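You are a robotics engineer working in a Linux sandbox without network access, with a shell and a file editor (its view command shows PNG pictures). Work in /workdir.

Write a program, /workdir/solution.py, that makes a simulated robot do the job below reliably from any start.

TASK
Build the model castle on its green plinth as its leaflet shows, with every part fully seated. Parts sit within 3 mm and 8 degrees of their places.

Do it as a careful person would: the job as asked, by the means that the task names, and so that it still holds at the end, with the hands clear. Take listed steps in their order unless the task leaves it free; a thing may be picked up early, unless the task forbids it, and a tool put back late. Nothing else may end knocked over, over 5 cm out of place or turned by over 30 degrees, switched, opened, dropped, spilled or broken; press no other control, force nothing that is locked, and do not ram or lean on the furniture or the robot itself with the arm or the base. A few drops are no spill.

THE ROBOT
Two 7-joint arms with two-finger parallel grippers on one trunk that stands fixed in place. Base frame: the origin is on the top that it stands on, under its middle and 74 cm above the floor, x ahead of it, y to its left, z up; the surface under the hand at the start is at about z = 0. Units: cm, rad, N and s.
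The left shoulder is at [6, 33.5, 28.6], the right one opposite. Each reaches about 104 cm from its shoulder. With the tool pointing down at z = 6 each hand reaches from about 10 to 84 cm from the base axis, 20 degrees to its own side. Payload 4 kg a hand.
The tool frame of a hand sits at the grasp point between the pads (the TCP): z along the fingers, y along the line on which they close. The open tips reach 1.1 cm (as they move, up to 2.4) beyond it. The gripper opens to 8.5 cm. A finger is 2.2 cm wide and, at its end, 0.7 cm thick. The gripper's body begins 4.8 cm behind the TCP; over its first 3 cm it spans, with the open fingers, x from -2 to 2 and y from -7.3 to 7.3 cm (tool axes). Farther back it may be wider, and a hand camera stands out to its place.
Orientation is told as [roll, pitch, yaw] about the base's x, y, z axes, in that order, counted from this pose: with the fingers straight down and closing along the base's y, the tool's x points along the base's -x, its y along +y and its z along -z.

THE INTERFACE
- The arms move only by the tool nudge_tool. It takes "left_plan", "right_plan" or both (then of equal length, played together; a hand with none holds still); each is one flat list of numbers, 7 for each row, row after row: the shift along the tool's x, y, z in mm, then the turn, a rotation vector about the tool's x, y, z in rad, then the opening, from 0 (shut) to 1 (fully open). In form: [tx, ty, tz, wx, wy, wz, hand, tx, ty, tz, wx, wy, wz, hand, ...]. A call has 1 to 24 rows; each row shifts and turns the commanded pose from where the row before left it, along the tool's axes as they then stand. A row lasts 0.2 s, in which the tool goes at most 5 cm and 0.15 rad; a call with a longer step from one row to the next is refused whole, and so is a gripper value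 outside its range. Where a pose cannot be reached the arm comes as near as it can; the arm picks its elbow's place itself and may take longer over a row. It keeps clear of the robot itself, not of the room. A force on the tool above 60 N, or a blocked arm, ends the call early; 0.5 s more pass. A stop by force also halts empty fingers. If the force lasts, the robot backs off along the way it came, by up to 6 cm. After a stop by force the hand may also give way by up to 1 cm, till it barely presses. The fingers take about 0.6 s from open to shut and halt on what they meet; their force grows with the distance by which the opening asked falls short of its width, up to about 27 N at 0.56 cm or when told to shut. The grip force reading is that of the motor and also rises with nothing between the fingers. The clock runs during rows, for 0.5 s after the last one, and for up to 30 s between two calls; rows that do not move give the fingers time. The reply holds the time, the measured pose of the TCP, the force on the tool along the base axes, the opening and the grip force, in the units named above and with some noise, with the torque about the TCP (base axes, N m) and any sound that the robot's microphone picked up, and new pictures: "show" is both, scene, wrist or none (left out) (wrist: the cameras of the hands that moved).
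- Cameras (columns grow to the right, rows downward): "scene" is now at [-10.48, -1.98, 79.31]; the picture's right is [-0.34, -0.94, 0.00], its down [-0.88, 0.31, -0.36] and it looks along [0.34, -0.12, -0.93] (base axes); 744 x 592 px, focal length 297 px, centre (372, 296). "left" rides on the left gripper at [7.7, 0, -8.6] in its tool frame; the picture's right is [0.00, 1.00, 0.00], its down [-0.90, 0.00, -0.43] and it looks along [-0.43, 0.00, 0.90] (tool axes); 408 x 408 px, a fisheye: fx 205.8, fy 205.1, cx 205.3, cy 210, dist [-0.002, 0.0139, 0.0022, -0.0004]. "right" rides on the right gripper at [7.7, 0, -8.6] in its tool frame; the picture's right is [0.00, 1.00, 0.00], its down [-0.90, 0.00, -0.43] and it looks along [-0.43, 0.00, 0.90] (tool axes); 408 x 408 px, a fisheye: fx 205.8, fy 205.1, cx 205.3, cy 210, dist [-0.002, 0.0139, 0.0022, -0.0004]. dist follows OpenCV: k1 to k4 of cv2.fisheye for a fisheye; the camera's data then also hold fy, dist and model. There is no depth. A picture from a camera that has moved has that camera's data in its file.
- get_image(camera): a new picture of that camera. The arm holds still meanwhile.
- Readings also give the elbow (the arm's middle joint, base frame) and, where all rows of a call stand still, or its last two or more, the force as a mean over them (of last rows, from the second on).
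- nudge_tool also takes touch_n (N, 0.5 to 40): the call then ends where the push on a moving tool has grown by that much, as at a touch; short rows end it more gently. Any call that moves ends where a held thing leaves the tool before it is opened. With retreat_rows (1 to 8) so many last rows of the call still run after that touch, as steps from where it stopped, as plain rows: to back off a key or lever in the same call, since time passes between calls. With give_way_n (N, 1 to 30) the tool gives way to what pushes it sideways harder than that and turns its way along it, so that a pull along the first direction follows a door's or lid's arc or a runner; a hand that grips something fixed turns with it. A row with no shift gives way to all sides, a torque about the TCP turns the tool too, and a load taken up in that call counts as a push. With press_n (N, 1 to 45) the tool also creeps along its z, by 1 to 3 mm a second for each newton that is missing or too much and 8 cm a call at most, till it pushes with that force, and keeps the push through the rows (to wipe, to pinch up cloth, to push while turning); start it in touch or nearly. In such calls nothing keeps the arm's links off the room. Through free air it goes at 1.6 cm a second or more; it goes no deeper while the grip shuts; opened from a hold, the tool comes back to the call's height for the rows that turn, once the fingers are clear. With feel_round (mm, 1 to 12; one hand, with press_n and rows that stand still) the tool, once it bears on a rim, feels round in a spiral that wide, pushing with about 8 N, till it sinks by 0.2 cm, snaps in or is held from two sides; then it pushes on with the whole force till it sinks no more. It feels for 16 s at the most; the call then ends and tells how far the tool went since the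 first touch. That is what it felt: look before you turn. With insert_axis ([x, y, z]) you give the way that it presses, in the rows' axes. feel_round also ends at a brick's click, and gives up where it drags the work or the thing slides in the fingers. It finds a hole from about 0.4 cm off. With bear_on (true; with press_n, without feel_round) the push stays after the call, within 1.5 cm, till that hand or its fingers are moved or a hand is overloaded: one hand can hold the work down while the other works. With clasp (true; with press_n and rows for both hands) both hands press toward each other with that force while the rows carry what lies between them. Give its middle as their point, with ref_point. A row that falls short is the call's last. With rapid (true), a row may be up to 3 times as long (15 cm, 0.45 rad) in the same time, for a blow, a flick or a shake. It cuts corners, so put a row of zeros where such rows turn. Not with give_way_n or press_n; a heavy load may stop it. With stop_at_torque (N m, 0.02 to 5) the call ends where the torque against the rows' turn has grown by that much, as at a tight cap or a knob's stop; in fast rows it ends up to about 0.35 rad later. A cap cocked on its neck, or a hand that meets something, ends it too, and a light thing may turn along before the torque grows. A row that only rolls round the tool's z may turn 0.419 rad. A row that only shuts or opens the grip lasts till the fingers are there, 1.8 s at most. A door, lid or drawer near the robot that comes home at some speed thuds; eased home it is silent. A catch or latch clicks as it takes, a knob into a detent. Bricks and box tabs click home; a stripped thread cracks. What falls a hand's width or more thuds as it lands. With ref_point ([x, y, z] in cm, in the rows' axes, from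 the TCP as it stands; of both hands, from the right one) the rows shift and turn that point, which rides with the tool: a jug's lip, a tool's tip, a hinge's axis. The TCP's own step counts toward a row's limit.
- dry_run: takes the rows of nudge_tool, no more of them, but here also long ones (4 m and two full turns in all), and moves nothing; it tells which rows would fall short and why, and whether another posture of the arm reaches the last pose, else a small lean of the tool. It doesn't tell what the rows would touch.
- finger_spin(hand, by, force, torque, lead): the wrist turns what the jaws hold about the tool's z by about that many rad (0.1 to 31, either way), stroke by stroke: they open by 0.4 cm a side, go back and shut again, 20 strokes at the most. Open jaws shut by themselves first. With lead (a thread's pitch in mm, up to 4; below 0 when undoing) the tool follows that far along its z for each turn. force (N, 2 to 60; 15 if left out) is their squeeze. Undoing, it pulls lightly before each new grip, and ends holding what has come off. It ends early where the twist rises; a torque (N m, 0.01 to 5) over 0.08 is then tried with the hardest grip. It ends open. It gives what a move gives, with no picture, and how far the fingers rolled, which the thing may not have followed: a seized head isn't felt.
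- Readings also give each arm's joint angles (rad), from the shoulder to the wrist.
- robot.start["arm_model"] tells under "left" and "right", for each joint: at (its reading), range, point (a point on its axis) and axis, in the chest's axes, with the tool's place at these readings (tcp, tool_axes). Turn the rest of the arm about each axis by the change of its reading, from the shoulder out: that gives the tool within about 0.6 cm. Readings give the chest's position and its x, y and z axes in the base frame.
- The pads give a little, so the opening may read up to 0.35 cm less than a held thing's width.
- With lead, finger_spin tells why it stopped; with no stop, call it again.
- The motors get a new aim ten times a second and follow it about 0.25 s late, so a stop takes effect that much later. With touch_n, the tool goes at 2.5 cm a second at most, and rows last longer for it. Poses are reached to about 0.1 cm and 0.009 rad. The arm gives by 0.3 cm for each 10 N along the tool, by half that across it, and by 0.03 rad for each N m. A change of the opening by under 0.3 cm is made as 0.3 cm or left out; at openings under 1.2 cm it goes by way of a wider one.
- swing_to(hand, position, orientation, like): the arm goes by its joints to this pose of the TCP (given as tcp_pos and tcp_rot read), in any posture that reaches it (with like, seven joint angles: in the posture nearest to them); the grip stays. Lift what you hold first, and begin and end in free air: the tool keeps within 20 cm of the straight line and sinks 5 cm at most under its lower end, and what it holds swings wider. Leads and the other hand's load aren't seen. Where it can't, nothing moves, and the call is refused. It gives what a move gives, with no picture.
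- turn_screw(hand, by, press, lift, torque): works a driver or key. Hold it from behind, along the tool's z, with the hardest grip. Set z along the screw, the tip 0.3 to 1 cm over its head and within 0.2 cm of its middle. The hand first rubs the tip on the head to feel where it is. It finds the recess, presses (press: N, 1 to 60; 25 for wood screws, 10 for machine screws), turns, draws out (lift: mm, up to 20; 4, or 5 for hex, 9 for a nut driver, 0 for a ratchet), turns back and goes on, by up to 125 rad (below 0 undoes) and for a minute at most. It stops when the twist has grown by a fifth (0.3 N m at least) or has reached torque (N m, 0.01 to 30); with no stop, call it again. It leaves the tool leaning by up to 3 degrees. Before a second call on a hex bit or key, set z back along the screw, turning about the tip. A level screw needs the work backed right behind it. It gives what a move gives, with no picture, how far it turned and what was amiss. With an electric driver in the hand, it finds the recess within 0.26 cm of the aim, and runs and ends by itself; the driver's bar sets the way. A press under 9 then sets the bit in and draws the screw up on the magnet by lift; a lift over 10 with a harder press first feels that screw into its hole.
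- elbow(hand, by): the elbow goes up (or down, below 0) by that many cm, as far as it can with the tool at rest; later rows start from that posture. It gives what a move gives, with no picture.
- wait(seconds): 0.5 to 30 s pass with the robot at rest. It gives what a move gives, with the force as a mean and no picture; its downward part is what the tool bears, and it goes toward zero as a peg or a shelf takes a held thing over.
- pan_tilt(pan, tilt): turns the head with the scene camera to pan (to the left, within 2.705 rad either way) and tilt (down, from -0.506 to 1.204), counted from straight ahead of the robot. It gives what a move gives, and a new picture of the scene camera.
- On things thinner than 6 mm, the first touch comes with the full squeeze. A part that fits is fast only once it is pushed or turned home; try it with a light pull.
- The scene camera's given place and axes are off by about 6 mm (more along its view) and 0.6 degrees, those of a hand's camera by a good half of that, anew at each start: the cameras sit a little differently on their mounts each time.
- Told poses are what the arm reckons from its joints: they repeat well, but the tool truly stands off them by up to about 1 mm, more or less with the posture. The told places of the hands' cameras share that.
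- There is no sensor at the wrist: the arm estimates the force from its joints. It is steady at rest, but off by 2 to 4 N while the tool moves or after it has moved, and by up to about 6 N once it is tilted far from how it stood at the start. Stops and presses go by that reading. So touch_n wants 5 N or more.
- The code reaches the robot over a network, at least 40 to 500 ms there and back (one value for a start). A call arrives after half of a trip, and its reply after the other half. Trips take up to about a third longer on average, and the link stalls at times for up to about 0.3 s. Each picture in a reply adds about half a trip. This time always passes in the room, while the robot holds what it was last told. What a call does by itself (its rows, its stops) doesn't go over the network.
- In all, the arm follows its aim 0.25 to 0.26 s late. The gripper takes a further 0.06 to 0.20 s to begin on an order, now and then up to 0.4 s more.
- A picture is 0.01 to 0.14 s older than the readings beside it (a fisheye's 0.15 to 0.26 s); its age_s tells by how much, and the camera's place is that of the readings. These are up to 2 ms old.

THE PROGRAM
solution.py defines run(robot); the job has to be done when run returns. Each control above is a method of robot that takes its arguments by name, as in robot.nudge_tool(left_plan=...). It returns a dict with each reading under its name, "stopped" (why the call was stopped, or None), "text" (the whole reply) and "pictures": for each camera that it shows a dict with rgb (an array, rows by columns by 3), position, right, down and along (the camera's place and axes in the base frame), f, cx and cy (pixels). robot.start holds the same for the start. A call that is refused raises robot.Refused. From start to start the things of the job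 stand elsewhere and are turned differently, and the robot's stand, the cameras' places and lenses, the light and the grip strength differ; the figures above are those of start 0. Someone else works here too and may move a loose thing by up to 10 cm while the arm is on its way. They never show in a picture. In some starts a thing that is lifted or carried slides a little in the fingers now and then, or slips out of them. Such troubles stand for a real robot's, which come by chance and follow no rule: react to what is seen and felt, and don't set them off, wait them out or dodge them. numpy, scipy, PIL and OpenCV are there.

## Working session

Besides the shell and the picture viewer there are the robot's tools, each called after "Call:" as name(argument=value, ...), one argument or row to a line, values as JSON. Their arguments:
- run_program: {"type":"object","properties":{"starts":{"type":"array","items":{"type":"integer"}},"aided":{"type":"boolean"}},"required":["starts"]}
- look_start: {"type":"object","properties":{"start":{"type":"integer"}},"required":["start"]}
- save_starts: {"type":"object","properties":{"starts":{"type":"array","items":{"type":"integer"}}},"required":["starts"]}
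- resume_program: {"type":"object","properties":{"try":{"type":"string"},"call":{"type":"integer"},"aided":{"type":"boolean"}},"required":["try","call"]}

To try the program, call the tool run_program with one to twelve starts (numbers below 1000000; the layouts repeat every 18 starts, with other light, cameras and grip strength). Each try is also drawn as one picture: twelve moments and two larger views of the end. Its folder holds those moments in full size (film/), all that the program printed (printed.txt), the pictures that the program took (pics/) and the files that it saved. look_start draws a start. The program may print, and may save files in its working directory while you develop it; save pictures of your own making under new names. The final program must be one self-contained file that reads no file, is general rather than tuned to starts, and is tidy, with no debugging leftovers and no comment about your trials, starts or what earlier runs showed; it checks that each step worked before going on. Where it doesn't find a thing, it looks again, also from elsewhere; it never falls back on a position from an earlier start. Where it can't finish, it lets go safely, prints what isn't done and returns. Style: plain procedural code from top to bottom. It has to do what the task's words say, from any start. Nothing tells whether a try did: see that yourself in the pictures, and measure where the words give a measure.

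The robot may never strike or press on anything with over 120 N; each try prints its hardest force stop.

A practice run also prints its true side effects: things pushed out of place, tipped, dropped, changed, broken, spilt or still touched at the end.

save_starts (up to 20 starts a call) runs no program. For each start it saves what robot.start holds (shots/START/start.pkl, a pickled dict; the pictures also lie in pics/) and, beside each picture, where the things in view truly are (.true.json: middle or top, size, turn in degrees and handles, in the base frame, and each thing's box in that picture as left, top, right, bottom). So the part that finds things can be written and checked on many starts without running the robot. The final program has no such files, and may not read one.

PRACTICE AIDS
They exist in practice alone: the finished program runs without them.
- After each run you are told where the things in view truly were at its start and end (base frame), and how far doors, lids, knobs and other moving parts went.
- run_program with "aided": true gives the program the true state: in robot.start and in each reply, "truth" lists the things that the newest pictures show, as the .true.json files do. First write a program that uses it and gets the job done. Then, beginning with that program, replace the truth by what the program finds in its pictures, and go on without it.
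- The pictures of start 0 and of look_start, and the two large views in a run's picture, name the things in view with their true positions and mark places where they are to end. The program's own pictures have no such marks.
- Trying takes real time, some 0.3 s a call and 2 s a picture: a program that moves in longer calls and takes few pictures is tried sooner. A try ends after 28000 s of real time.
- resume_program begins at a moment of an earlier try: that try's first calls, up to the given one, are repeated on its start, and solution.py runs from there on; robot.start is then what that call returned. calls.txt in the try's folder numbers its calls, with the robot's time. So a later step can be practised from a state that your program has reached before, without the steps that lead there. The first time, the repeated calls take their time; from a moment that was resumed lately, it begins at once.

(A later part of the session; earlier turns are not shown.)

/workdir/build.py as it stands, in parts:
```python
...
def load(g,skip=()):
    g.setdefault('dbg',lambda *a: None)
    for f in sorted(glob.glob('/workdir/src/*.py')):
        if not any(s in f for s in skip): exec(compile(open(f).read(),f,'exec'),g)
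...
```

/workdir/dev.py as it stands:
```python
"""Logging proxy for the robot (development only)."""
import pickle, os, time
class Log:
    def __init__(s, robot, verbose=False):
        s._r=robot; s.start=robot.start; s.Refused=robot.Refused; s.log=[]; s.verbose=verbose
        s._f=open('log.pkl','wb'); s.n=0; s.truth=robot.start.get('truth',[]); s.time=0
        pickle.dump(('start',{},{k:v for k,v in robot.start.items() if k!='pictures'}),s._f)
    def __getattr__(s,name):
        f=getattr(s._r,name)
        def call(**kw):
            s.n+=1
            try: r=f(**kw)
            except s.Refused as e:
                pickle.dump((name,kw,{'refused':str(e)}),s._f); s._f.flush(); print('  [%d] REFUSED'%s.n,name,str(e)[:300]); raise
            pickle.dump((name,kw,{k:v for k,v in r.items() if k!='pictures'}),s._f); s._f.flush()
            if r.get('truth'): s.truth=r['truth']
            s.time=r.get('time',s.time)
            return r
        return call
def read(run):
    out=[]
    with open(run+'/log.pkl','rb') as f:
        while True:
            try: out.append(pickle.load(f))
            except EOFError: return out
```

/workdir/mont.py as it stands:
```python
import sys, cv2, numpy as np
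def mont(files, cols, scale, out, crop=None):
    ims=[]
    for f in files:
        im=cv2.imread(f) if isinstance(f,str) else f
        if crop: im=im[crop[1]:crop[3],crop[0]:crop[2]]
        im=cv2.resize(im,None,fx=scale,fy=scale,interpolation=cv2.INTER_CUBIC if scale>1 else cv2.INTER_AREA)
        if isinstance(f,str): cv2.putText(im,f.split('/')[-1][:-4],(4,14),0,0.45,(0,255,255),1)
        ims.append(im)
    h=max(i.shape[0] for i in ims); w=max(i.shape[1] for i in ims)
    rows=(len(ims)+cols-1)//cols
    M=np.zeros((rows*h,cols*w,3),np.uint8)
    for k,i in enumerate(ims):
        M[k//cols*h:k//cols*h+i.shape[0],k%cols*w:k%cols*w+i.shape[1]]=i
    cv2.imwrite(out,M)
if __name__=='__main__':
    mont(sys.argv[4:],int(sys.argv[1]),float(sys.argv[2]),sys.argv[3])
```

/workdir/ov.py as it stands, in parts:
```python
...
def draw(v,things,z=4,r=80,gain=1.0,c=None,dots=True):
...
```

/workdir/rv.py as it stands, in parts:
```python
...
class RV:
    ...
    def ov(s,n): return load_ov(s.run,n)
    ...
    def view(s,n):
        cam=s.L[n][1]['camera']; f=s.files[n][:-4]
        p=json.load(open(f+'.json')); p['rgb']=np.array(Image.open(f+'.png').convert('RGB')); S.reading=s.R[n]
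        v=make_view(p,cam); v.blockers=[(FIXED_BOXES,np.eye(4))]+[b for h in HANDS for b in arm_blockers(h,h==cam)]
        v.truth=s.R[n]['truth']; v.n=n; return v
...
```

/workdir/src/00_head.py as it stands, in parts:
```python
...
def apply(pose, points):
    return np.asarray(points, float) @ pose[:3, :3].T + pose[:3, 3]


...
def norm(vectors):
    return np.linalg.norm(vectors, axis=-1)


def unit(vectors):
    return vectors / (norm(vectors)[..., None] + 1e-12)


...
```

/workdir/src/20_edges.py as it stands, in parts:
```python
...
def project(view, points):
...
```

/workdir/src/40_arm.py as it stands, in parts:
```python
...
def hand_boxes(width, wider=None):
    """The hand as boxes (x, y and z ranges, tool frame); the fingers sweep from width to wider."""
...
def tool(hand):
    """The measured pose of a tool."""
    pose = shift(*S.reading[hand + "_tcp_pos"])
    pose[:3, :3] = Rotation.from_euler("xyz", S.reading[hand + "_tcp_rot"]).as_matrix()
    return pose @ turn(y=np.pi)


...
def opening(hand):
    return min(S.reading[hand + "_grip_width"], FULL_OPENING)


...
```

```bash
cd /workdir; sed -n 150,404p src/40_arm.py
```

```text
    """How much room an arm has in each of its postures."""
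    balls = np.array([link_balls(p.points, p.pose) for p in postures])
    own_shoulder = norm(balls - postures[0].points[1]) < 13
    things = np.where(own_shoulder, np.inf, tree.query(balls, distance_upper_bound=2 * ARM_RADIUS)[0])
    return np.min([things, wall_gaps(balls) - 1, balls[..., 2] - 2], 0).min(1) - ARM_RADIUS


def links_clear(postures, tree, start=None):
    """Whether an arm keeps a margin in its postures, or at least gains room where it starts with too little."""
    gaps = links_gaps([start or postures[0], *postures], tree)
    need = np.minimum(np.maximum.accumulate(gaps) - 0.1, 0.5) if start else 0.5
    return (gaps > need).all()


def path_clear(hand, poses, points, margin, sag):
    """Whether a hand and its load, even if that sags, keep a margin; at first no more than they begin with."""
    boxes, load = hand_boxes(opening(hand)), S.held[hand]

    def gap(pose):
        bodies = [(boxes, pose)]
        if load:
            bodies += [(load.shape.bounds[None], shift(z=-drop) @ pose @ load.in_hand) for drop in {0, sag}]
        return min(wall_gaps(apply(pose, HAND_POINTS)).min() - 2, *[min(box_gap(*body, points), ground_gap(*body)) for body in bodies])

    start = min(gap(poses[0]), margin) - 0.05
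    for k, (a, b) in enumerate(zip(poses, poses[1:])):
        need = start if k < 2 else margin
        if min(gap(b), gap(shift(*(a[:3, 3] - b[:3, 3]) / 2) @ b)) < need:
            return False
    return True


# ---------------------------------------------------------------- moving

def line(start, goal, extra_turns=0, step=4.0, least=1):
    """Poses along a straight move; the roll about the tool's z may go the long way round."""
    lean = swing(start[:3, 2], goal[:3, 2])
    rest = inv(turn(*lean) @ start) @ goal
    roll = np.arctan2(rest[1, 0], rest[0, 0]) + 2 * np.pi * extra_turns
    way = goal[:3, 3] - start[:3, 3]
    count = max(least, int(np.ceil(max(norm(way) / step, np.hypot(norm(lean), roll) / 0.135))))
    return [shift(*way * s) @ turned(start, lean * s) @ turn(z=roll * s) for s in np.arange(1, count + 1) / count]


def upright(pose, position):
    """The tool set straight down at a position, with the roll that it has in a pose."""
    return shift(*position - pose[:3, 3]) @ turned(pose, swing(pose[:3, 2], -UP))


def retreats(hand, start):
    """Poses to which a hand can back out of a tight spot."""
    return [start @ shift(z=-9), shift(x=-12) @ start, shift(y=SIDE[hand] * 12) @ start]


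def routes(hand, start, goal):
    """Ways from one pose in free air to another, the plain ones first."""
    a, b, hub = start[:3, 3], goal[:3, 3], home(hand).pose[:3, 3]
    over = [[p + UP * max(z - p[2], 0) for p in (a, b)] for z in (20, 27, 35)]
    plans = [([], [])]
    plans += [([shift(*p - a) @ start], [shift(*q - b) @ goal]) for p, q in over]
    plans += [([upright(start, hub)], [upright(goal, hub)])]
    plans += [([shift(*p - a) @ start, upright(start, hub)], [upright(goal, hub), shift(*q - b) @ goal])
              for p, q in over[::2]]
    plans += [([back], []) for back in retreats(hand, start)]
    for before, after in plans:
        stops = [start, *before, *after, goal]
        for extra in (0, 1, -1):
            path = []
            for k, (p, q) in enumerate(zip(stops, stops[1:])):
                if not np.allclose(p, q) or k == len(before):
                    path += line(p, q, extra if k == len(before) else 0)
            yield path


def posture_at(hand, joints):
    pose, points, _ = arm_pose(hand, joints)
    return Record(joints=joints, pose=pose, points=points)


def swivel(posture):
    """How far an arm's elbow has drifted round the line from shoulder to wrist, from straight up."""
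    shoulder, elbow, wrist = posture.points[1::2]
    return norm(swing(*unit(np.cross(wrist - shoulder, [UP, elbow - shoulder]))))


def home(hand):
    return posture_at(hand, HOME_JOINTS)


def reach(hand, goal, tree=None, then=()):
    """The posture in which an arm that sets out from home has its tool at the goal and can go on, or None."""
    start = home(hand)
    for extra in (0, 1, -1):
        way = line(start.pose, goal, extra)[::-3][::-1]
        postures = follow(hand, start.joints, [*way, *then])
        if postures:
            return postures[len(way) - 1] if tree is None or links_clear(postures[len(way) - 1:], tree) else None
    return None


def obstacles(hand, without=()):
    """Points on all that an arm has to miss."""
    return np.vstack([room_points(without), arm_points(OTHER[hand])])


def paced(postures, gently):
    """A path through postures in rows so short that the arm has no cause to pick another place for its elbow."""
    return [pose for a, b in zip(postures, postures[1:])
            for pose in line(a.pose, b.pose, least=int(abs(b.joints - a.joints).max() / (0.05 if gently else 0.18)) + 1)]


def find_route(hand, goal, then=(), margin=1.5, tidy=True):
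    """A clear path to the goal from which the arm can go on through the poses of then."""
    points = obstacles(hand)
    tree, now = cKDTree(points), posture_at(hand, joints_of(hand))
    now.pose = S.command[hand]
    for path in routes(hand, now.pose, goal):
        postures = follow(hand, now.joints, [*path, *then])
        if not postures or tidy and swivel(postures[-1]) > 0.6 or not links_clear(postures, tree, now):
            continue
        if path_clear(hand, [now.pose, *path], points, margin, SAG if tidy else 0):
            return paced([now, *postures[:len(path)]], gently=S.held[hand] and S.held[hand].by_its_edge)
    return None


def tool(hand):
    """The measured pose of a tool."""
    pose = shift(*S.reading[hand + "_tcp_pos"])
    pose[:3, :3] = Rotation.from_euler("xyz", S.reading[hand + "_tcp_rot"]).as_matrix()
    return pose @ turn(y=np.pi)


def joints_of(hand):
    return np.array(S.reading[hand + "_joint angles"], float)


def opening(hand):
    return min(S.reading[hand + "_grip_width"], FULL_OPENING)


def order(control, **arguments):
    """Calls one of the robot's controls, keeps its readings and makes sure that the hands still hold their parts."""
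    try:
        S.reading = getattr(S.robot, control)(**arguments)
    except S.robot.Refused as refusal:
        raise Trouble(f"{control} was refused: {refusal}") from None
    if "left the tool" in str(S.reading["stopped"]):
        S.reading = {**S.robot.wait(seconds=1), "stopped": S.reading["stopped"]}  # the fingers are still closing
    for hand, part in S.held.items():
        if part and opening(hand) < 0.08:
            S.held[hand] = None
            if not holder_of(part):
                lose(part, tool(hand)[:3, 3])
            raise Trouble(f"the {part.name} has slipped out of the {hand} hand")


def play(hand, path, width=None, **options):
    """Sends a path as rows; returns False if the robot ended it early."""
    if width is not None:
        S.grip[hand] = float(np.clip(width / FULL_OPENING, 0, 1))
    for first in range(0, len(path), 24):
        rows = []
        for pose in path[first:first + 24]:
            step = inv(S.command[hand]) @ pose
            rows += [*step[:3, 3] * 10, *rotvec(step), S.grip[hand]]
            S.command[hand] = pose
        order("nudge_tool", **{hand + "_plan": [round(float(v), 6) for v in rows]}, **options)
        ended = S.reading["stopped"] or "out of reach" in S.reading["text"]
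        lag = inv(S.command[hand]) @ tool(hand)
        share = 1 if ended or options or norm(lag[:3, 3]) > 0.25 else 0.5  # small lags are mostly play in the joints
        S.command[hand] = S.command[hand] @ shift(*lag[:3, 3] * share) @ turn(*rotvec(lag) * share)
        if ended:
            S.disturbed |= bool(S.reading["stopped"] and not options)
            return False
    return True


def move(hand, goal, width=None, step=4.0):
    """A straight move that is expected to meet nothing."""
    if not play(hand, line(S.command[hand], goal, step=step), width):
        raise Trouble(f"the {hand} hand did not get there: {S.reading['stopped'] or 'out of reach'}")


def raise_elbow(hand):
    """Undoes the drift of an elbow, with the tool at rest, if there is room for that."""
    way = [posture_at(hand, joints_of(hand))]
    for _ in range(40):
        pose, points, axes = arm_pose(hand, way[-1].joints)
        spare = np.linalg.svd(np.vstack([np.cross(axes, pose[:3, 3] - points).T, axes.T]))[2][-1]
        way.append(max((posture_at(hand, way[-1].joints + step * spare) for step in (0.08, -0.08)), key=lambda p: p.points[3, 2]))
    if swivel(way[0]) > 0.3 and abs(way[-1].joints[2]) < abs(way[0].joints[2]) and way[-1].points[3, 2] > way[0].points[3, 2] + 1:
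        if links_clear(way[::2], cKDTree(obstacles(hand)), way[0]):
            dbg('elbow', hand, joints_of(hand))
            order("elbow", hand=hand, by=30)
            S.command[hand] = tool(hand)


def go_home(hand):
    """Brings an arm back to the posture that all plans start from, or as near to that as it safely can."""
    goal, start = home(hand).pose, S.command[hand]
    higher = [shift(z=z - start[2, 3]) @ start for z in (30, 22) if z > start[2, 3] + 1]
    for stop in (goal, upright(start, goal[:3, 3]), *higher, *retreats(hand, start)):
        path = find_route(hand, stop, tidy=False)
        if path and play(hand, path):
            break
    raise_elbow(hand)
    points, now = obstacles(hand), joints_of(hand)
    for joints in (HOME_JOINTS, PARKED_JOINTS) if abs(now - HOME_JOINTS).max() > 0.15 else ():
        way = [posture_at(hand, between) for between in np.linspace(now, joints, 12)]
        if links_clear(way, cKDTree(points), way[0]) and path_clear(hand, [p.pose for p in way], points, 2.9, SAG):
            angles = Rotation.from_matrix((way[-1].pose @ turn(y=-np.pi))[:3, :3]).as_euler("xyz")
            dbg('swing', hand, joints_of(hand), joints)
            with suppress(Trouble):
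                order("swing_to", hand=hand, position=way[-1].pose[:3, 3].tolist(), orientation=angles.tolist(), like=joints.tolist())
            S.command[hand] = tool(hand)
            return


def travel(hand, goal, then=(), margin=1.5):
    """Goes to a pose in free air, round whatever is in the way; a pose that it can't get to is noted."""
    raise_elbow(hand)
    path = find_route(hand, goal, then, margin)
    if path is None:
        go_home(hand)
        path = find_route(hand, goal, then, margin, tidy=False)
    if path is None or not play(hand, path):
        if path is None or not S.reading["stopped"]:
            S.dead_ends.append((hand, goal))
        raise Trouble(f"the {hand} hand did not get there: {path and S.reading['stopped'] or 'no way'}")


def dead_end(hand, pose):
    """Whether a hand has failed at about this pose before."""
    return any(hand == failed and norm(pose[:2, 3] - tried[:2, 3]) < 2.5 and norm(rotvec(inv(tried) @ pose)) < 0.2
               for failed, tried in S.dead_ends)


def set_fingers(hand, width):
    play(hand, [S.command[hand]], width)


def park(hand):
    """Takes a hand out of the other's way."""
    goal = posture_at(hand, PARKED_JOINTS).pose
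    if norm(tool(hand)[:3, 3] - goal[:3, 3]) > 2:
        travel(hand, goal)


def park_both():
    """Parks the arms from whatever postures they are in; one may have to make way for the other."""
    for hand in HANDS * 2:
        if abs(joints_of(hand) - PARKED_JOINTS).max() > 0.6:
            with suppress(Trouble):
                go_home(hand)
                park(hand)
```

```bash
cd /workdir; awk '/STEP 3 /{f=1} /STEP 4 /{f=0} f' runs/029_start218/dbg.txt | cut -c1-175; python3 - <<'EOF'
import dev,numpy as np
L=dev.read('runs/029_start218')
for n in range(203,232):
    name,kw,r=L[n]
    w=[t for t in r.get('truth',[]) if 'long' in t['name']]
    print(n,name,[k[:5] for k in kw if 'plan' in k] or list(kw.values())[:1],r.get('left_tcp_pos'),np.round(r.get('left_tcp_rot',0),1),r.get('stopped'),(w[0]['centre'],w[0]['tilt']) if w else '', 'thud' in r.get('text',''))
EOF
```

```text
 203  545 | STEP 3 keep
 209  563 | elbow left [1.23 0.67 -0.81 1.76 0.99 1.12 -0.34]
 212  568 | recheck keep 0.67 0.80 0.60 [0.07 -0.06 -0.05] T[-0.09 0.07 0.08] yaw-0 tilt 89/90
 212  568 | inspected keep 3 0.71 0.52 [0.04 -0.06 -0.08] T[-0.05 0.01 0.00] yaw-0 tilt 90/90
 212  569 | pick left set down 4.00 0.23 0.60 1.05 0.52
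 213  571 | elbow left [0.95 1.00 -0.56 0.96 0.12 1.54 0.69]
 216  575 | before grip 0.65 0.81 [0.10 0.01 0.00] T[0.04 0.02 0.00] yaw+9 tilt 90/90 <ov13>
 219  579 | closed 0.04 False 4.00 4.00 (-0.50 -1.90 1.60)
 220  581 | action set down
 224  595 | elbow left [0.17 1.09 -0.55 1.73 -0.10 1.29 2.54]
 231  619 | elbow right [0.97 0.93 -0.65 1.13 0.26 1.56 -2.02]
 236  632 | recheck keep 0.71 0.65 0.45 [-0.032 0.024 0.053] T[0.03 0.01 0.00] yaw-0 tilt 0/0
 236  632 | recheck tower foot 0.74 0.69 0.47 [-0.04 -0.02 -0.10] T[-0.05 0.02 0.05] yaw+0 tilt 17/18
 236  632 | inspected keep 3 0.65 0.45 [-0.049 0.043 0.000] T[-0.02 0.06 0.00] yaw-1 tilt 0/0
 236  632 | pick right place 4.00 0.26 0.60 0.00 0.00
 237  634 | elbow right [1.29 0.69 -0.56 1.53 0.65 1.31 1.58]
 240  637 | before grip 0.47 0.65 [-0.05 0.08 0.00] T[-0.07 0.14 0.00] yaw-0 tilt 0/0 <ov14>
 243  642 | closed 0.05 False 4.00 4.00 (-0.50 1.20 0.10)
 244  644 | action place
 244  644 | elbow right [0.89 0.65 -0.72 1.83 0.55 0.87 2.84]
 247  650 | hold keep 0.56 0.57 0.22 [0.14 0.06 -0.00] T[0.08 0.10 -0.03] yaw+0 tilt 1/0 <ov15>
 247  650 | plinth 0.60 [-0.036 0.006 -0.003] 0.73 
 250  656 | hold keep 0.56 0.58 0.19 [0.10 0.08 -0.00] T[0.03 0.03 -0.02] yaw-0 tilt 0/0 <ov16>
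 250  656 | plinth 0.60 [0.04 0.08 0.01] -0.38 
 252  662 | touch 0 [-0.019 0.057 0.050] (0.80 0.60 0.20) True T[-0.01 0.11 0.00] yaw-0 tilt 0/1
 255  666 | seat 3 1 0.50 0.50 0.07 0.09 0.48 0 T[-0.01 0.11 0.00] yaw-0 tilt 0/0 <ov17>
203 get_image ['right'] None 0 None ([35.6, 1.5, 3.9], 0) False
204 nudge_tool ['right'] [35.59, 33.04, 60.25] [ 0.   0.5 -3.1] None ([35.6, 1.5, 3.9], 0) False
205 nudge_tool ['left_'] [10.62, -15.48, 16.07] [ 0.3 -0.2 -2.6] None ([35.6, 1.5, 3.9], 0) False
206 get_image ['left'] None 0 None ([35.6, 1.5, 3.9], 0) False
207 nudge_tool ['left_'] [35.65, 14.67, 26.09] [-0.  -0.   1.9] None ([35.6, 1.5, 3.9], 0) False
208 nudge_tool ['left_'] [8.81, -15.03, 15.61] [-0.4 -0.1  1. ] None ([35.6, 1.5, 3.9], 0) False
209 get_image ['left'] None 0 None ([35.6, 1.5, 3.9], 0) False
210 elbow ['left'] [8.76, -15.02, 15.68] [-0.4 -0.1  1. ] None ([35.6, 1.5, 3.9], 0) False
211 nudge_tool ['left_'] [19.36, -19.7, 15.12] [0.4 0.  1.1] None ([35.6, 1.5, 3.9], 0) False
212 get_image ['left'] None 0 None ([35.6, 1.5, 3.9], 0) False
213 nudge_tool ['left_'] [19.28, -19.75, 15.11] [0.4 0.  1.1] None ([35.6, 1.5, 3.9], 0) False
214 elbow ['left'] [19.26, -19.74, 15.12] [0.4 0.  1.1] None ([35.6, 1.5, 3.9], 0) False
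215 nudge_tool ['left_'] [10.41, -17.22, 8.0] [ 0.  -0.5 -0.7] None ([35.6, 1.5, 3.9], 0) False
216 get_image ['left'] None 0 None ([35.6, 1.5, 3.9], 0) False
217 nudge_tool ['left_'] [10.9, -17.59, 7.23] [-0.  -0.5 -0.7] None ([35.6, 1.5, 3.9], 0) False
218 nudge_tool ['left_'] [12.46, -18.86, 3.71] [ 0.  -0.5 -0.7] None ([35.6, 1.5, 3.9], 0) False
219 nudge_tool ['left_'] [12.45, -18.88, 3.72] [ 0.  -0.5 -0.7] None ([35.6, 1.5, 3.9], 0) False
220 nudge_tool ['left_'] [12.49, -18.79, 8.67] [-0.  -0.5 -0.7] None ([35.6, 1.5, 3.9], 0) False
221 nudge_tool ['left_'] [16.17, 9.52, 9.42] [-0.  1. -0.] None ([35.6, 1.5, 3.9], 0) False
222 nudge_tool ['left_'] [16.24, 9.51, 4.55] [-0.   1.1 -0. ] stopped in row 19 (left hand): the force on the tool changed by as much as was asked; the commanded pose now lies on the row's line, as far along as the tool got ([35.6, 1.5, 3.9], 0) False
223 nudge_tool ['left_'] [16.23, 9.52, 4.55] [-0.   1.1 -0. ] None ([35.6, 1.5, 3.9], 0) False
224 nudge_tool ['left_'] [20.71, 9.52, 7.09] [-0.  1. -0.] None ([39.9, 1.4, 2.2], 108) False
225 elbow ['left'] [20.65, 9.51, 7.08] [-0.  1. -0.] None ([39.9, 1.4, 2.2], 108) False
226 nudge_tool ['left_'] [34.68, 31.14, 56.08] [-0.1  0.4  2.9] None ([39.9, 1.4, 2.2], 108) False
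227 nudge_tool ['left_'] [35.86, 32.98, 60.36] [ 0.   0.5 -3.1] None ([39.9, 1.4, 2.2], 108) False
228 nudge_tool ['right'] [35.87, 32.98, 60.29] [ 0.   0.5 -3.1] None ([39.9, 1.4, 2.2], 108) False
229 get_image ['right'] None 0 None ([39.9, 1.4, 2.2], 108) False
230 nudge_tool ['right'] [35.86, 32.98, 60.3] [ 0.   0.5 -3.1] None ([39.9, 1.4, 2.2], 108) False
231 get_image ['right'] None 0 None ([39.9, 1.4, 2.2], 108) False
```

```bash
cd /workdir; sed -n 1,235p src/60_planning.py
```

```text
# ---------------------------------------------------------------- choosing grips

STAND_OFF = 5.0  # how far back along its fingers a hand waits before and after a grip
PLAY = 1.6  # how much wider than a part the fingers open to take it
LET_GO = 0.7  # and to leave it


def grips(shape):
    """Ways to hold a shape, the firm ones first: the tool's pose in the shape's frame and the width."""
    found = []
    for rank, (axis, width) in enumerate(shape.pinches):
        closing = np.eye(3)[axis]
        a, b = np.delete(np.eye(3), axis, 0)
        middle = np.array([0, 0, width / 2 if axis == Z else shape.middle[2]])
        steps = np.arange(-90, 91)[:, None] * 0.1
        face = (middle + (steps * a)[:, None] + steps * b).reshape(-1, 3)
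        face = face[np.logical_and(*[inside(shape.solids, face + closing * s * (width / 2 - 0.01)) for s in (1, -1)])]
        boxes = hand_boxes(width + 0.2)
        for angle in np.arange(24 // (shape.turns if axis == Z else 1)) * np.pi / 12:
            for y in (closing, -closing)[:2 if axis == Z or shape.turns == 1 else 1]:
                z = np.cos(angle) * a + np.sin(angle) * b
                x = np.cross(y, z)
                across, along = (face - face.mean(0)) @ x, (face - face.mean(0)) @ z
                for side, depth in product((0, 0.7, -0.7, 1.5, -1.5, 4, -4, 7, -7), (0.22, 0.5, 0.75, 1.1, 1.6, 2.3, 3.1)):
                    under = abs(across - side) < 1.1
                    tip = along[under].min(initial=99) + depth
                    pressed = under & (along < tip)
                    if (pressed & (abs(across - side) < 0.85)).sum() < 15:
                        continue
                    pose = frame(x, y, z, face.mean(0) + side * x + (tip - tip_reach(width)) * z)
                    lever, spot = np.sqrt(face[pressed].var(0).sum()), face[pressed].mean(0)
                    cost = (0.1 * rank + 0.1 / min(lever, 0.85) + 0.15 / min(depth, 2.3) + 0.04 * norm(spot - middle)
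                            + 0.2 * abs(across[pressed].mean() - side))
                    if box_gap(boxes, pose, shape.skin) > 0.05:
                        found.append(Record(pose=pose, width=width, depth=depth, cost=cost))
    return sorted(found, key=lambda grip: grip.cost)


def grips_for(part):
    """A part's grips; a flag that has fallen over can also be held by its pole with the pads level."""
    shape = part.shape
    if part.name != "flag" or part.pose[2, 2] > 0.9:
        return shape.grips
    level = turn(z=np.arctan2(-part.pose[2, 0], part.pose[2, 1]))
    rolled = [Record(**{**vars(grip), "pose": level @ grip.pose}) for grip in shape.grips]
    return shape.grips + [grip for grip in rolled if box_gap(hand_boxes(grip.width + 0.2), grip.pose, shape.skin) > 0.05]


def symmetries(shape):
    return [turn(z=2 * np.pi * k / shape.turns) for k in range(shape.turns)]


def slant(pose):
    """How far a tool's fingers are from pointing straight down."""
    return np.arccos(np.clip(-pose[2, 2], -1, 1))


def access(hand, part):
    """A test of whether a hand can come to a pose, open or shut there and leave, with the other one parked."""
    other = OTHER[hand]
    points = np.vstack([room_points([part]), arm_points(other, posture_at(other, PARKED_JOINTS), bare=True)])
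    tree, known = cKDTree(points), {}

    def works(pose, width, wider, margin):
        boxes = hand_boxes(width, wider)
        back, lifted = pose @ shift(z=-STAND_OFF), shift(z=STAND_OFF) @ pose
        key = tuple(np.round(pose[:3] / (0.05, 0.05, 0.05, 4)).ravel())
        if key not in known:
            known[key] = Record(near=points[tree.query_ball_point(apply(pose, (0, 0, -10)), 20)], reached=None)
        if known[key].reached is False or ground_gap(boxes, pose) < np.interp(margin, (0.15, 0.35), (-0.15, 0.15)):
            return False
        if any(box_gap(boxes, p, known[key].near) < margin for p in (pose, pose @ shift(z=-2), back, lifted)):
            return False
        if known[key].reached is None:
            known[key].reached = not (dead_end(hand, back) or dead_end(hand, lifted)) and bool(
                reach(hand, back, tree, (pose, lifted)))
        return known[key].reached

    return works


def seat_of(step):
    """Where the part of a step belongs."""
    _, base, place, _ = STEPS[step]
    return (S.plinth if base is None else S.built[base].pose) @ place


def placing(works, part, step, grip, steepest, margins=(0.8, 0.2)):
    """The turn in which a part in this grip can be lowered into its seat, or None."""
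    if slant(grip.pose) > steepest:
        return None
    for margin in margins:
        for spin in symmetries(part.shape):
            if works(seat_of(step) @ spin @ grip.pose, grip.width, grip.width + LET_GO, margin):
                return spin
    return None


def free_spots(part, hanging=UPRIGHT):
    """Poses in which a part, tilted as it hangs, could be put on level ground with room all round, the best first."""
    poses = [resting(part.shape, frame(*hanging[:3, :3].T, np.zeros(3)), k * np.pi / 4) for k in range(8)]
    body = apply(poses[0], part.shape.skin)
    plot = np.unique(box_points(np.array([np.c_[body.min(0) - 1, body.max(0) + 1]]), 1.8) * (1, 1, 0), axis=0)
    spots = np.array([on_table(u, v, 0) for u in np.arange(-44, 45, 2) for v in np.arange(-16, 21, 2)])
    plots = spots[:, None, None] + [apply(turn(z=k * np.pi / 4), plot) for k in range(8)]
    points = room_points([part])
    room = cKDTree(points[(points[:, 2] > BOARD_TOP) & (points[:, 2] < 20), :2]).query(plots[..., :2])[0].min(2)
    room[np.ptp(ground(plots), axis=2) > 0] = 0
    shoulders = np.min([norm(spots - (6, SIDE[hand] * 33, 0)) for hand in HANDS], 0)
    cost = 0.05 * norm(spots - S.plinth[:3, 3]) - np.minimum(room.max(1), 6) - 0.4 * np.minimum(shoulders, 27)
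    chosen = []
    for k in np.argsort(cost):
        if room[k].max() > 1 and all(norm(spots[k] - spots[other]) > 7 for other in chosen):
            chosen.append(k)
    return [shift(*spots[k] + UP * ground(spots[k])) @ pose
            for k in chosen[:6] for pose, gap in zip(poses, room[k]) if gap > 1]


def setting_down(works, spots, grip):
    """One of the poses in which a part in this grip can be stood on the table, or None."""
    if slant(grip.pose) < 1.15:
        for pose in spots:
            if works(pose @ grip.pose, grip.width, grip.width + PLAY, 0.8):
                return pose
    return None


def hands_apart(giving, taking):
    """Whether two hands can hold a part in these grips at once, the second coming and the first leaving."""
    if giving.pose[:3, 2] @ taking.pose[:3, 2] > 0.3:
        return False
    points = apply(giving.pose, box_points(hand_boxes(giving.width, giving.width + LET_GO), 0.6))
    boxes = hand_boxes(taking.width, taking.width + PLAY)
    leaving, coming = -giving.pose[:3, 2], taking.pose[:3, 2]
    return all(box_gap(boxes, taking.pose, points + way * far) > 0.4
               for way, far in ((coming, 0), (coming, 1.5), (coming, 3), (leaving, 1.5), (leaving, 3)))


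def meeting(part, holds):
    """A pose in free air at which both hands can hold a part, each with its tool as holds tells; or None."""
    points = room_points([part])
    tree = cKDTree(points)
    square = turn(*swing(unit(holds["right"][:3, 2] - holds["left"][:3, 2]), np.eye(3)[1]))
    beside = S.plinth[1, 3] - np.copysign(17, S.plinth[1, 3])
    for spot, yaw in product([(32, beside, 22), (32, 0, 30)], (0, 0.4, -0.4)):
        poses = [shift(*spot) @ turn(z=yaw) @ turn(y=k * np.pi / 6) @ square @ shift(*-part.shape.middle) for k in range(12)]
        for pose in sorted(poses, key=lambda pose: sum(slant(pose @ hold) - (pose @ hold)[2, 0] / 3 for hold in holds.values())):
            arms = {}
            for hand, hold in holds.items():
                at, back = pose @ hold, pose @ hold @ shift(z=-STAND_OFF)
                if slant(at) < 1.8 and box_gap(hand_boxes(FULL_OPENING), at, points) > 2.5:
                    arms[hand] = not (dead_end(hand, at) or dead_end(hand, back)) and reach(hand, at, tree, [back])
            if len(arms) == 2 and all(arms.values()):
                return pose
    return None


def handing_over(hand, part, giving, receiving):
    """The other hand's grip and the pose at which it can take over a part in this grip, or None."""
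    tries = 0
    for grip in receiving:
        for spin in symmetries(part.shape)[::max(part.shape.turns // 8, 1)]:
            taking = Record(pose=spin @ grip.pose, width=grip.width)
            if tries < 8 and hands_apart(giving, taking):
                tries += 1
                pose = meeting(part, {hand: giving.pose, OTHER[hand]: taking.pose})
                if pose is not None:
                    return taking, pose
    return None


def ways_on(part, step):
    """What can be done with a part once it is held, from the best to the last resort.

    Each way is an action and a test that gives, for a hand and a grip, what the action needs, or None.
    """
    works, spots = {hand: access(hand, part) for hand in HANDS}, free_spots(part)
    stands = part.name not in HOLDERS

    def place(steepest):
        margins = (0.8, 0.2, 0.0) if holder_of(part) else (0.8, 0.2)
        return lambda hand, grip: placing(works[hand], part, step, grip, steepest, margins)

    def set_down(hand, grip):
        return setting_down(works[hand], spots, grip) if stands else None

    @cache
    def receiving(hand, straight):
        good = (g for g in part.shape.grips if (slant(g.pose) < 0.1) == straight and slant(g.pose) < 1.1
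                and (placing(works[hand], part, step, g, 0.6) is not None or set_down(hand, g) is not None))
        return list(islice(good, 6 if straight else 40))

    def hand_over(straight):
        return lambda hand, grip: handing_over(hand, part, grip, receiving(OTHER[hand], straight))

    return works, [("place", place(0.3)), ("set down", set_down), ("place", place(0.9)),
                   ("hand over", hand_over(True)), ("hand over", hand_over(False))]


def plan_pick(part, step, at_hand=None):
    """The hand and the grip to take a part with, so that it can be brought on to its seat; or None."""
    works, ways = ways_on(part, step)
    picks = []
    for hand, grip, spin in product(HANDS, grips_for(part), symmetries(part.shape)):
        pose = part.pose @ spin @ grip.pose
        if slant(pose) < 1.15:
            far = norm(pose[:2, 3] - (6, SIDE[hand] * 33))
            cost = grip.cost + 0.3 * slant(pose) + 0.6 * slant(grip.pose) + 0.003 * abs(far - 40) - 0.15 * (hand == at_hand)
            picks += [Record(hand=hand, grip=grip, spin=spin, pose=pose, play=play, margin=margin, cost=cost + extra)
                      for play, margin, extra in ((PLAY, 0.6, 0), (1.0, 0.35, 0.2), (0.7, 0.15, 1.0))]
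    picks.sort(key=lambda pick: pick.cost)
    anyhow = [("lay aside", lambda hand, grip: True)]
    for last_resort, choices in ((False, ways), (True, ways), (False, anyhow), (True, anyhow)):
        for action, test in choices:
            dead_ends = set()
            for pick in picks:
                key, width = (pick.hand, id(pick.grip)), pick.grip.width
                if key in dead_ends or (pick.margin < 0.2 or pick.grip.cost > 1.0) != last_resort:
                    continue
                if action in ("place", "set down") and slant(pick.grip.pose) > 1.15:
                    continue
                if works[pick.hand](pick.pose, width, min(width + pick.play, FULL_OPENING), pick.margin):
                    if test(pick.hand, pick.grip) is not None:
                        return Record(hand=pick.hand, spin=pick.spin, pose=pick.grip.pose, width=width,
                                      depth=pick.grip.depth, play=pick.play, margin=pick.margin, action=action,
                                      cost=pick.grip.cost + (choices is anyhow))
                    dead_ends.add(key)
    return None


def ways_out(part):
    """Level shifts that take a part to more open ground without running it into anything, the best first."""
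    skin = apply(part.pose, part.shape.skin[::2])
```

```bash
cd /workdir; sed -n 1,150p src/40_arm.py
```

```text
# ---------------------------------------------------------------- the arms and what they must miss

FULL_OPENING = 8.5
ARM_RADIUS = 5.0
JOINT_MARGIN = 0.08
SAG = 2.5  # how far a carried part may slide down in the fingers
CORNERS = np.array(list(product((0, 1), repeat=3)))
BOX_EDGES = np.array([p for p in product(np.linspace(0, 1, 8), repeat=3) if sum(c in (0, 1) for c in p) >= 2])
HAND_POINTS = np.array([(9, 0, -12), (9, 0, -8), (0, 6, -6), (0, -6, -6), (0, 4, 1), (0, -4, 1)])
HOME_JOINTS = np.array([0.55, 0.15, 0.0, 1.85, 0.0, 1.14, 0.0])  # elbow up, tool down, roll in mid-range
PARKED_JOINTS = np.array([0.0, -0.25, 0.0, 1.2, 0.0, 1.7, 0.0])  # high over the other arm's way


def arm_pose(hand, joints):
    """The tool's pose, and a point and the axis of each joint."""
    model, pose = S.arm_model[hand], shift(*S.chest)
    points, axes = [], []
    for axis, point, at, angle in zip(model["axis"], model["point"], model["at"], joints):
        points.append(pose[:3, :3] @ point + pose[:3, 3])
        axes.append(pose[:3, :3] @ axis)
        step = turn(*axis * (angle - at))
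        step[:3, 3] = point - step[:3, :3] @ point
        pose = pose @ step
    return pose @ frame(*model["tool_axes"], model["tcp"]), np.array(points), np.array(axes)


def follow(hand, joints, path):
    """The postures in which the arm follows a path of tool poses; None where it cannot."""
    low, high = S.arm_model[hand]["range"].T
    low, high = np.minimum(low + JOINT_MARGIN, joints - 0.01), np.maximum(high - JOINT_MARGIN, joints + 0.01)
    low[[3, 5]] = np.minimum(0.25, joints[[3, 5]] - 0.01)  # elbow and wrist never straighten
    high[2] = min(high[2], max(1.8, abs(joints[2]) + 0.2))  # nor does the upper arm wind up
    low[2] = -high[2]
    postures = []
    for goal in path:
        for _ in range(6):
            pose, points, axes = arm_pose(hand, joints)
            spin = cv2.Rodrigues(goal[:3, :3] @ pose[:3, :3].T)[0].ravel()
            error = np.r_[(goal[:3, 3] - pose[:3, 3]) / 30, spin]
            if norm(error) < 0.004:
                break
            rates = np.vstack([np.cross(axes, pose[:3, 3] - points).T / 30, axes.T])
            joints = joints + rates.T @ np.linalg.solve(rates @ rates.T + 1e-3 * np.eye(6), error)
        if norm(error) > 0.01 or (joints < low).any() or (joints > high).any():
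            return None
        postures.append(Record(joints=joints, pose=goal, points=points))
    return postures


def tip_reach(width):
    """How far the finger tips stand beyond the TCP at an opening."""
    return np.sqrt(5.715 ** 2 - (width / 2 - 0.49) ** 2) - 3.25


def hand_boxes(width, wider=None):
    """The hand as boxes (x, y and z ranges, tool frame); the fingers sweep from width to wider."""
    wider = wider or width
    near, far, tip, short = width / 2, wider / 2, tip_reach(width), tip_reach(wider)
    finger = [[(-1.1, 1.1), (near, far + 0.7), (short - 3.75, tip)],
              [(-0.8, 0.8), (near + 0.7, far + 1.35), (short - 3.75, tip - 0.55)],
              [(-1.5, 1.5), (near + 0.1, far + 3.1), (-4.8, tip - 3.95)],
              [(-1.0, 1.0), (near + 1.0, min(far + 5.0, 7.3)), (-4.8, tip - 5.7)]]
    mirrored = [[x, (-y[1], -y[0]), z] for x, y, z in finger]
    body = [[(-2.0, 2.0), (-6.2 - far / 4, 6.2 + far / 4), (-9.3, -4.8)],
            [(-3.8, 3.8), (-4.0, 4.0), (-20.0, -7.5)],
            [(3.8, 10.0), (-2.2, 2.2), (-13.5, -7.5)]]
    return np.array(finger + mirrored + body)


def box_points(boxes, step):
    """Points on the faces of boxes."""
    points = []
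    for box in boxes:
        grid = np.stack(np.meshgrid(*[np.linspace(a, b, int((b - a) / step) + 2) for a, b in box]), -1)
        grid = grid.reshape(-1, 3)
        points.append(grid[((grid == box[:, 0]) | (grid == box[:, 1])).any(1)])
    return np.vstack(points)


def box_gap(boxes, pose, points):
    """The least distance from the points to boxes that ride with a pose; below 0 inside."""
    local = apply(inv(pose), points)
    local = local[((local > boxes[:, :, 0].min(0) - 3) & (local < boxes[:, :, 1].max(0) + 3)).all(1)]
    if not len(local):
        return 3.0
    out = np.maximum(boxes[:, None, :, 0] - local, local - boxes[:, None, :, 1])
    return (norm(np.maximum(out, 0)) + np.minimum(out.max(2), 0)).min()


def ground(points, inset=0.0):
    """The height of the table, the board or the plinth under points, with their edges drawn in by inset."""
    local = apply(inv(S.plinth), points)[..., :2]
    on_plinth = (abs(local) < PLINTH.bounds[:2, 1] - inset).all(-1)
    on_board = (abs(local - BOARD_MIDDLE) < BOARD_SIZE / 2 - inset).all(-1)
    return np.select([on_plinth, on_board], [PLINTH_TOP, BOARD_TOP])


def ground_gap(boxes, pose):
    """How far boxes that ride with a pose stay above the table and the board."""
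    points = apply(pose, (boxes[:, None, :, 0] + BOX_EDGES * np.diff(boxes)[:, None, :, 0]).reshape(-1, 3))
    return (points[:, 2] - ground(points)).min()


def link_balls(points, pose):
    """Middles of the balls that stand for upper arm, forearm and wrist."""
    ends = [points[1], points[3], points[5], apply(pose, [0, 0, -19])]
    return np.vstack([np.linspace(a, b, n)[1:] for a, b, n in zip(ends, ends[1:], (12, 9, 4))])


def arm_points(hand, posture=None, bare=False):
    """Points on an arm, its hand and what that holds."""
    if posture is None:
        posture = Record(pose=tool(hand), points=arm_pose(hand, joints_of(hand))[1])
    around = unit(np.vstack([CORNERS - 0.5, np.eye(3), -np.eye(3)])) * ARM_RADIUS
    links = (link_balls(posture.points, posture.pose)[:, None] + around).reshape(-1, 3)
    points = [links, apply(posture.pose, box_points(hand_boxes(opening(hand)), 0.7))]
    if S.held[hand] and not bare:
        points.append(apply(posture.pose @ S.held[hand].in_hand, S.held[hand].shape.skin))
    return np.vstack(points)


def robot_points():
    """Points on the trunk and on the columns under the shoulders."""
    angles = np.linspace(0, 2 * np.pi, 30, endpoint=False)
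    ring = np.c_[np.cos(angles), np.sin(angles), 0 * angles]
    points = [ring * (4.8 if z < 20 else 5.9) + (6, y, z) for y in (-33, 33) for z in np.arange(0, 35, 1.0)]
    points += [ring * 4.6 + (0, 0, z) for z in np.arange(0, 6, 1.0)]
    points += [ring * 2.2 + (-z / 6, 0, z) for z in np.arange(6, 80, 2.0)]
    return np.vstack(points + [box_points(np.array([[(-12, 8.5), (-2.6, 2.6), (5, 10.5)]]), 1.0)])


def room_points(without=()):
    """Points on everything that stands on the table."""
    things = [p for p in S.parts + S.holders if p.pose is not None and not any(p is q for q in (*without, *S.held.values()))]
    clamps = box_points(np.array([[(-12.4, 12.4), (-8.4, 8.4), (-0.7, -0.6)]]), 1.0)
    plinth = apply(S.plinth, np.vstack([PLINTH.skin[PLINTH.skin[:, 2] > -0.5], clamps]))
    leaflet = apply(S.leaflet, LEAFLET.skin)
    stand = [leaflet[abs(LEAFLET.skin[:, 0]) > 20.7] * (1, 1, share) for share in np.arange(0, 1, 0.1)]
    return np.vstack([S.robot_points, plinth, leaflet, *stand, *[apply(p.pose, p.shape.skin) for p in things]])


def wall_gaps(points):
    """How far points stay from the shelf, and inside the table's right and far edges, where walls rise."""
    u, v, _ = np.moveaxis(apply(inv(S.table), points), -1, 0)
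    shelf = np.hypot(np.maximum(SHELF_FRONT - v, 0), np.maximum(SHELF_UNDERSIDE - points[..., 2], 0))
    return np.min([TABLE_SIZE[0] / 2 - u, TABLE_SIZE[1] / 2 - v, shelf], 0)


def links_gaps(postures, tree):
    """How much room an arm has in each of its postures."""
```

```bash
cd /workdir; python3 - <<'EOF'
import dev,numpy as np
L=dev.read('runs/029_start218')
for n in range(219,228):
    name,kw,r=L[n]
    print(n,name,r.get('time'),r.get('left_tcp_pos'),r.get('left_force'),r.get('left_elbow'),r.get('left_grip_width'),[(t['name'][:5],t['centre'],t['tilt']) for t in r.get('truth',[]) if 'wall' in t['name'] or 'castle keep' in t['name']])
print(L[224][2]['text'][:900])
EOF
ls runs/029_start218/film | head -20; sed -n 222,228p runs/029_start218/calls.txt | cut -c1-200
```

```text
219 nudge_tool 487.5 [12.45, -18.88, 3.72] [-0.5, -1.9, 1.6] [4.21, 3.91, 58.89] 4.0 [('long ', [35.6, 1.5, 3.9], 0), ('short', [32.0, -6.5, 3.9], 0), ('short', [32.1, 9.5, 3.9], 0), ('castl', [12.8, -19.1, 2.0], 90)]
220 nudge_tool 489.4 [12.49, -18.79, 8.67] [-1.5, -2.2, -2.2] [6.1, 7.21, 61.81] 4.0 [('long ', [35.6, 1.5, 3.9], 0), ('short', [32.0, -6.5, 3.9], 0), ('short', [32.1, 9.5, 3.9], 0), ('castl', [12.9, -19.0, 6.9], 90)]
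221 nudge_tool 495.0 [16.17, 9.52, 9.42] [-2.3, -1.9, -1.7] [41.11, 27.0, 50.99] 4.0 [('long ', [35.6, 1.5, 3.9], 0), ('short', [32.0, -6.5, 3.9], 0), ('short', [32.1, 9.5, 3.9], 0), ('castl', [14.4, 9.5, 9.0], 1)]
222 nudge_tool 499.6 [16.24, 9.51, 4.55] [-2.3, -3.0, 0.5] [43.29, 25.91, 46.69] 4.0 [('long ', [35.6, 1.5, 3.9], 0), ('short', [32.0, -6.5, 3.9], 0), ('short', [32.1, 9.5, 3.9], 0), ('castl', [14.5, 9.5, 4.1], 0)]
223 nudge_tool 500.8 [16.23, 9.52, 4.55] [-2.2, -3.0, -0.3] [43.29, 25.91, 46.69] 5.64 [('long ', [35.6, 1.5, 3.9], 0), ('short', [32.0, -6.5, 3.9], 0), ('short', [32.1, 9.5, 3.9], 0), ('castl', [14.5, 9.5, 4.1], 0)]
224 nudge_tool 502.4 [20.71, 9.52, 7.09] [-3.1, -2.2, 0.8] [42.8, 27.2, 48.2] 5.64 [('long ', [39.9, 1.4, 2.2], 108), ('short', [32.0, -6.5, 3.9], 0), ('short', [33.5, 9.5, 4.8], 44), ('castl', [14.5, 9.5, 4.1], 0)]
225 elbow 504.4 [20.65, 9.51, 7.08] [-2.1, -3.2, 1.9] [39.29, 20.4, 50.88] 5.64 [('long ', [39.9, 1.4, 2.2], 108), ('short', [32.0, -6.5, 3.9], 0), ('short', [33.5, 9.5, 4.8], 44), ('castl', [14.5, 9.5, 4.1], 0)]
226 nudge_tool 510.8 [34.68, 31.14, 56.08] [-1.5, -1.1, 0.9] [-3.0, 37.61, 69.4] 5.64 [('long ', [39.9, 1.4, 2.2], 108), ('short', [32.0, -6.5, 3.9], 0), ('short', [31.5, 9.5, 4.2], 9), ('castl', [14.5, 9.5, 4.1], 0)]
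227 nudge_tool 512.0 [35.86, 32.98, 60.36] [-0.9, -2.1, 0.6] [-3.8, 37.2, 69.29] 5.64 [('long ', [39.9, 1.4, 2.2], 108), ('short', [32.0, -6.5, 3.9], 0), ('short', [31.5, 9.5, 4.2], 9), ('castl', [14.5, 9.5, 4.1], 0)]
time: 502.4
left_tcp_pos: [20.71, 9.52, 7.09]
left_tcp_rot: [-0.002, 1.045, -0.001]
left_force: [-3.1, -2.2, 0.8]
left_moment: [-0.03, 0.0, -0.31]
left_grip_width: 5.64
left_finger_force: 0.2
left_joint angles: [0.173, 1.094, -0.545, 1.728, -0.103, 1.292, 2.538]
left_elbow: [42.8, 27.2, 48.2]
right_tcp_pos: [35.69, -32.94, 60.35]
right_tcp_rot: [-0.002, 0.492, -3.142]
right_force: [0.3, 2.2, 1.2]
right_moment: [-0.41, 0.31, -0.15]
right_grip_width: 1.92
right_finger_force: 0.2
right_joint angles: [0.309, -0.264, 0.161, 1.206, 0.108, 1.703, -0.101]
right_elbow: [-4.22, -36.82, 69.19]
left joints allow a turn about the tool's z of: [1.92, -6.283]
chest position: [-0.0, 0.01, 28.59]
chest axes: [[1.0, 0.0, 0.0], [0.0, 1.0, 0.0], [0.0, 0.0, 1.0]]
head pan, tilt: [-0.3, 1.199]
00_0s.png
01_31s.png
02_85s.png
03_186s.png
04_269s.png
05_418s.png
06_588s.png
07_728s.png
08_901s.png
09_1236s.png
10_1530s.png
11_1794s.png
222 499.6 s nudge_tool
223 500.8 s nudge_tool
224 502.4 s nudge_tool
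225 504.4 s elbow
226 510.8 s nudge_tool
227 512.0 s nudge_tool
228 517.0 s nudge_tool
```

```bash
cd /workdir; cat > t24.py <<'EOF'
from rv import *
R=RV('029_start218'); R.ov(83)
ims=[]
c=[]
for run in ('029_start218','029_start219','029_start217'):
    R=RV(run); R.ov(20)
    for n in R.files:
        if R.L[n][0]!='get_image': continue
        cam=R.L[n][1]['camera']; S.reading=R.R[n]
        p=json.load(open(R.files[n][:-4]+'.json'))
        for h in HANDS:
            if h==cam: continue
            at=tool(h); t=apply(at,(0,0,-15)); d=t-p['position']
            f=unit(d)@np.array(p['along']); side=abs(unit(d)@at[:3,1])
            if f>.55 and norm(d)<60: c.append((side*f*min(1,30/norm(d))*(1.5 if cam=='scene' else 1),run,n,h))
c.sort(reverse=True); print([(round(a,2),b[-3:],n,h) for a,b,n,h in c[:8]])
for _,run,n,h in c[:4]:
    R=RV(run); R.ov(20); v=R.view(n); at=tool(h); z=4; r=90
    im=draw(v,[],z=z,r=r,c=apply(at,(0,0,-13)),gain=1.3); o=np.round(project(v,apply(at,(0,0,-13)))-r)
    for b in hand_boxes(opening(h))[-3:]:
        P=[(x,0,zz) for x in b[0] for zz in np.arange(b[2,0],b[2,1]+.01,.5)]+[(x,0,zz) for zz in b[2] for x in np.arange(b[0,0],b[0,1],.5)]
        for q in project(v,apply(at,np.array(P))): cv2.circle(im,tuple(((q-o+.5)*z).round().astype(int)),1,(0,0,255),-1)
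    ims.append(im)
mont(ims,2,1,'v/ov.png')
EOF
timeout 500 python3 t24.py
```

```text
[(np.float64(0.54), '217', 558, 'left'), (np.float64(0.51), '219', 572, 'right'), (np.float64(0.44), '219', 929, 'left'), (np.float64(0.43), '218', 688, 'right'), (np.float64(0.43), '217', 612, 'left'), (np.float64(0.4), '219', 226, 'right'), (np.float64(0.24), '219', 181, 'left'), (np.float64(0.24), '219', 369, 'right')]
```

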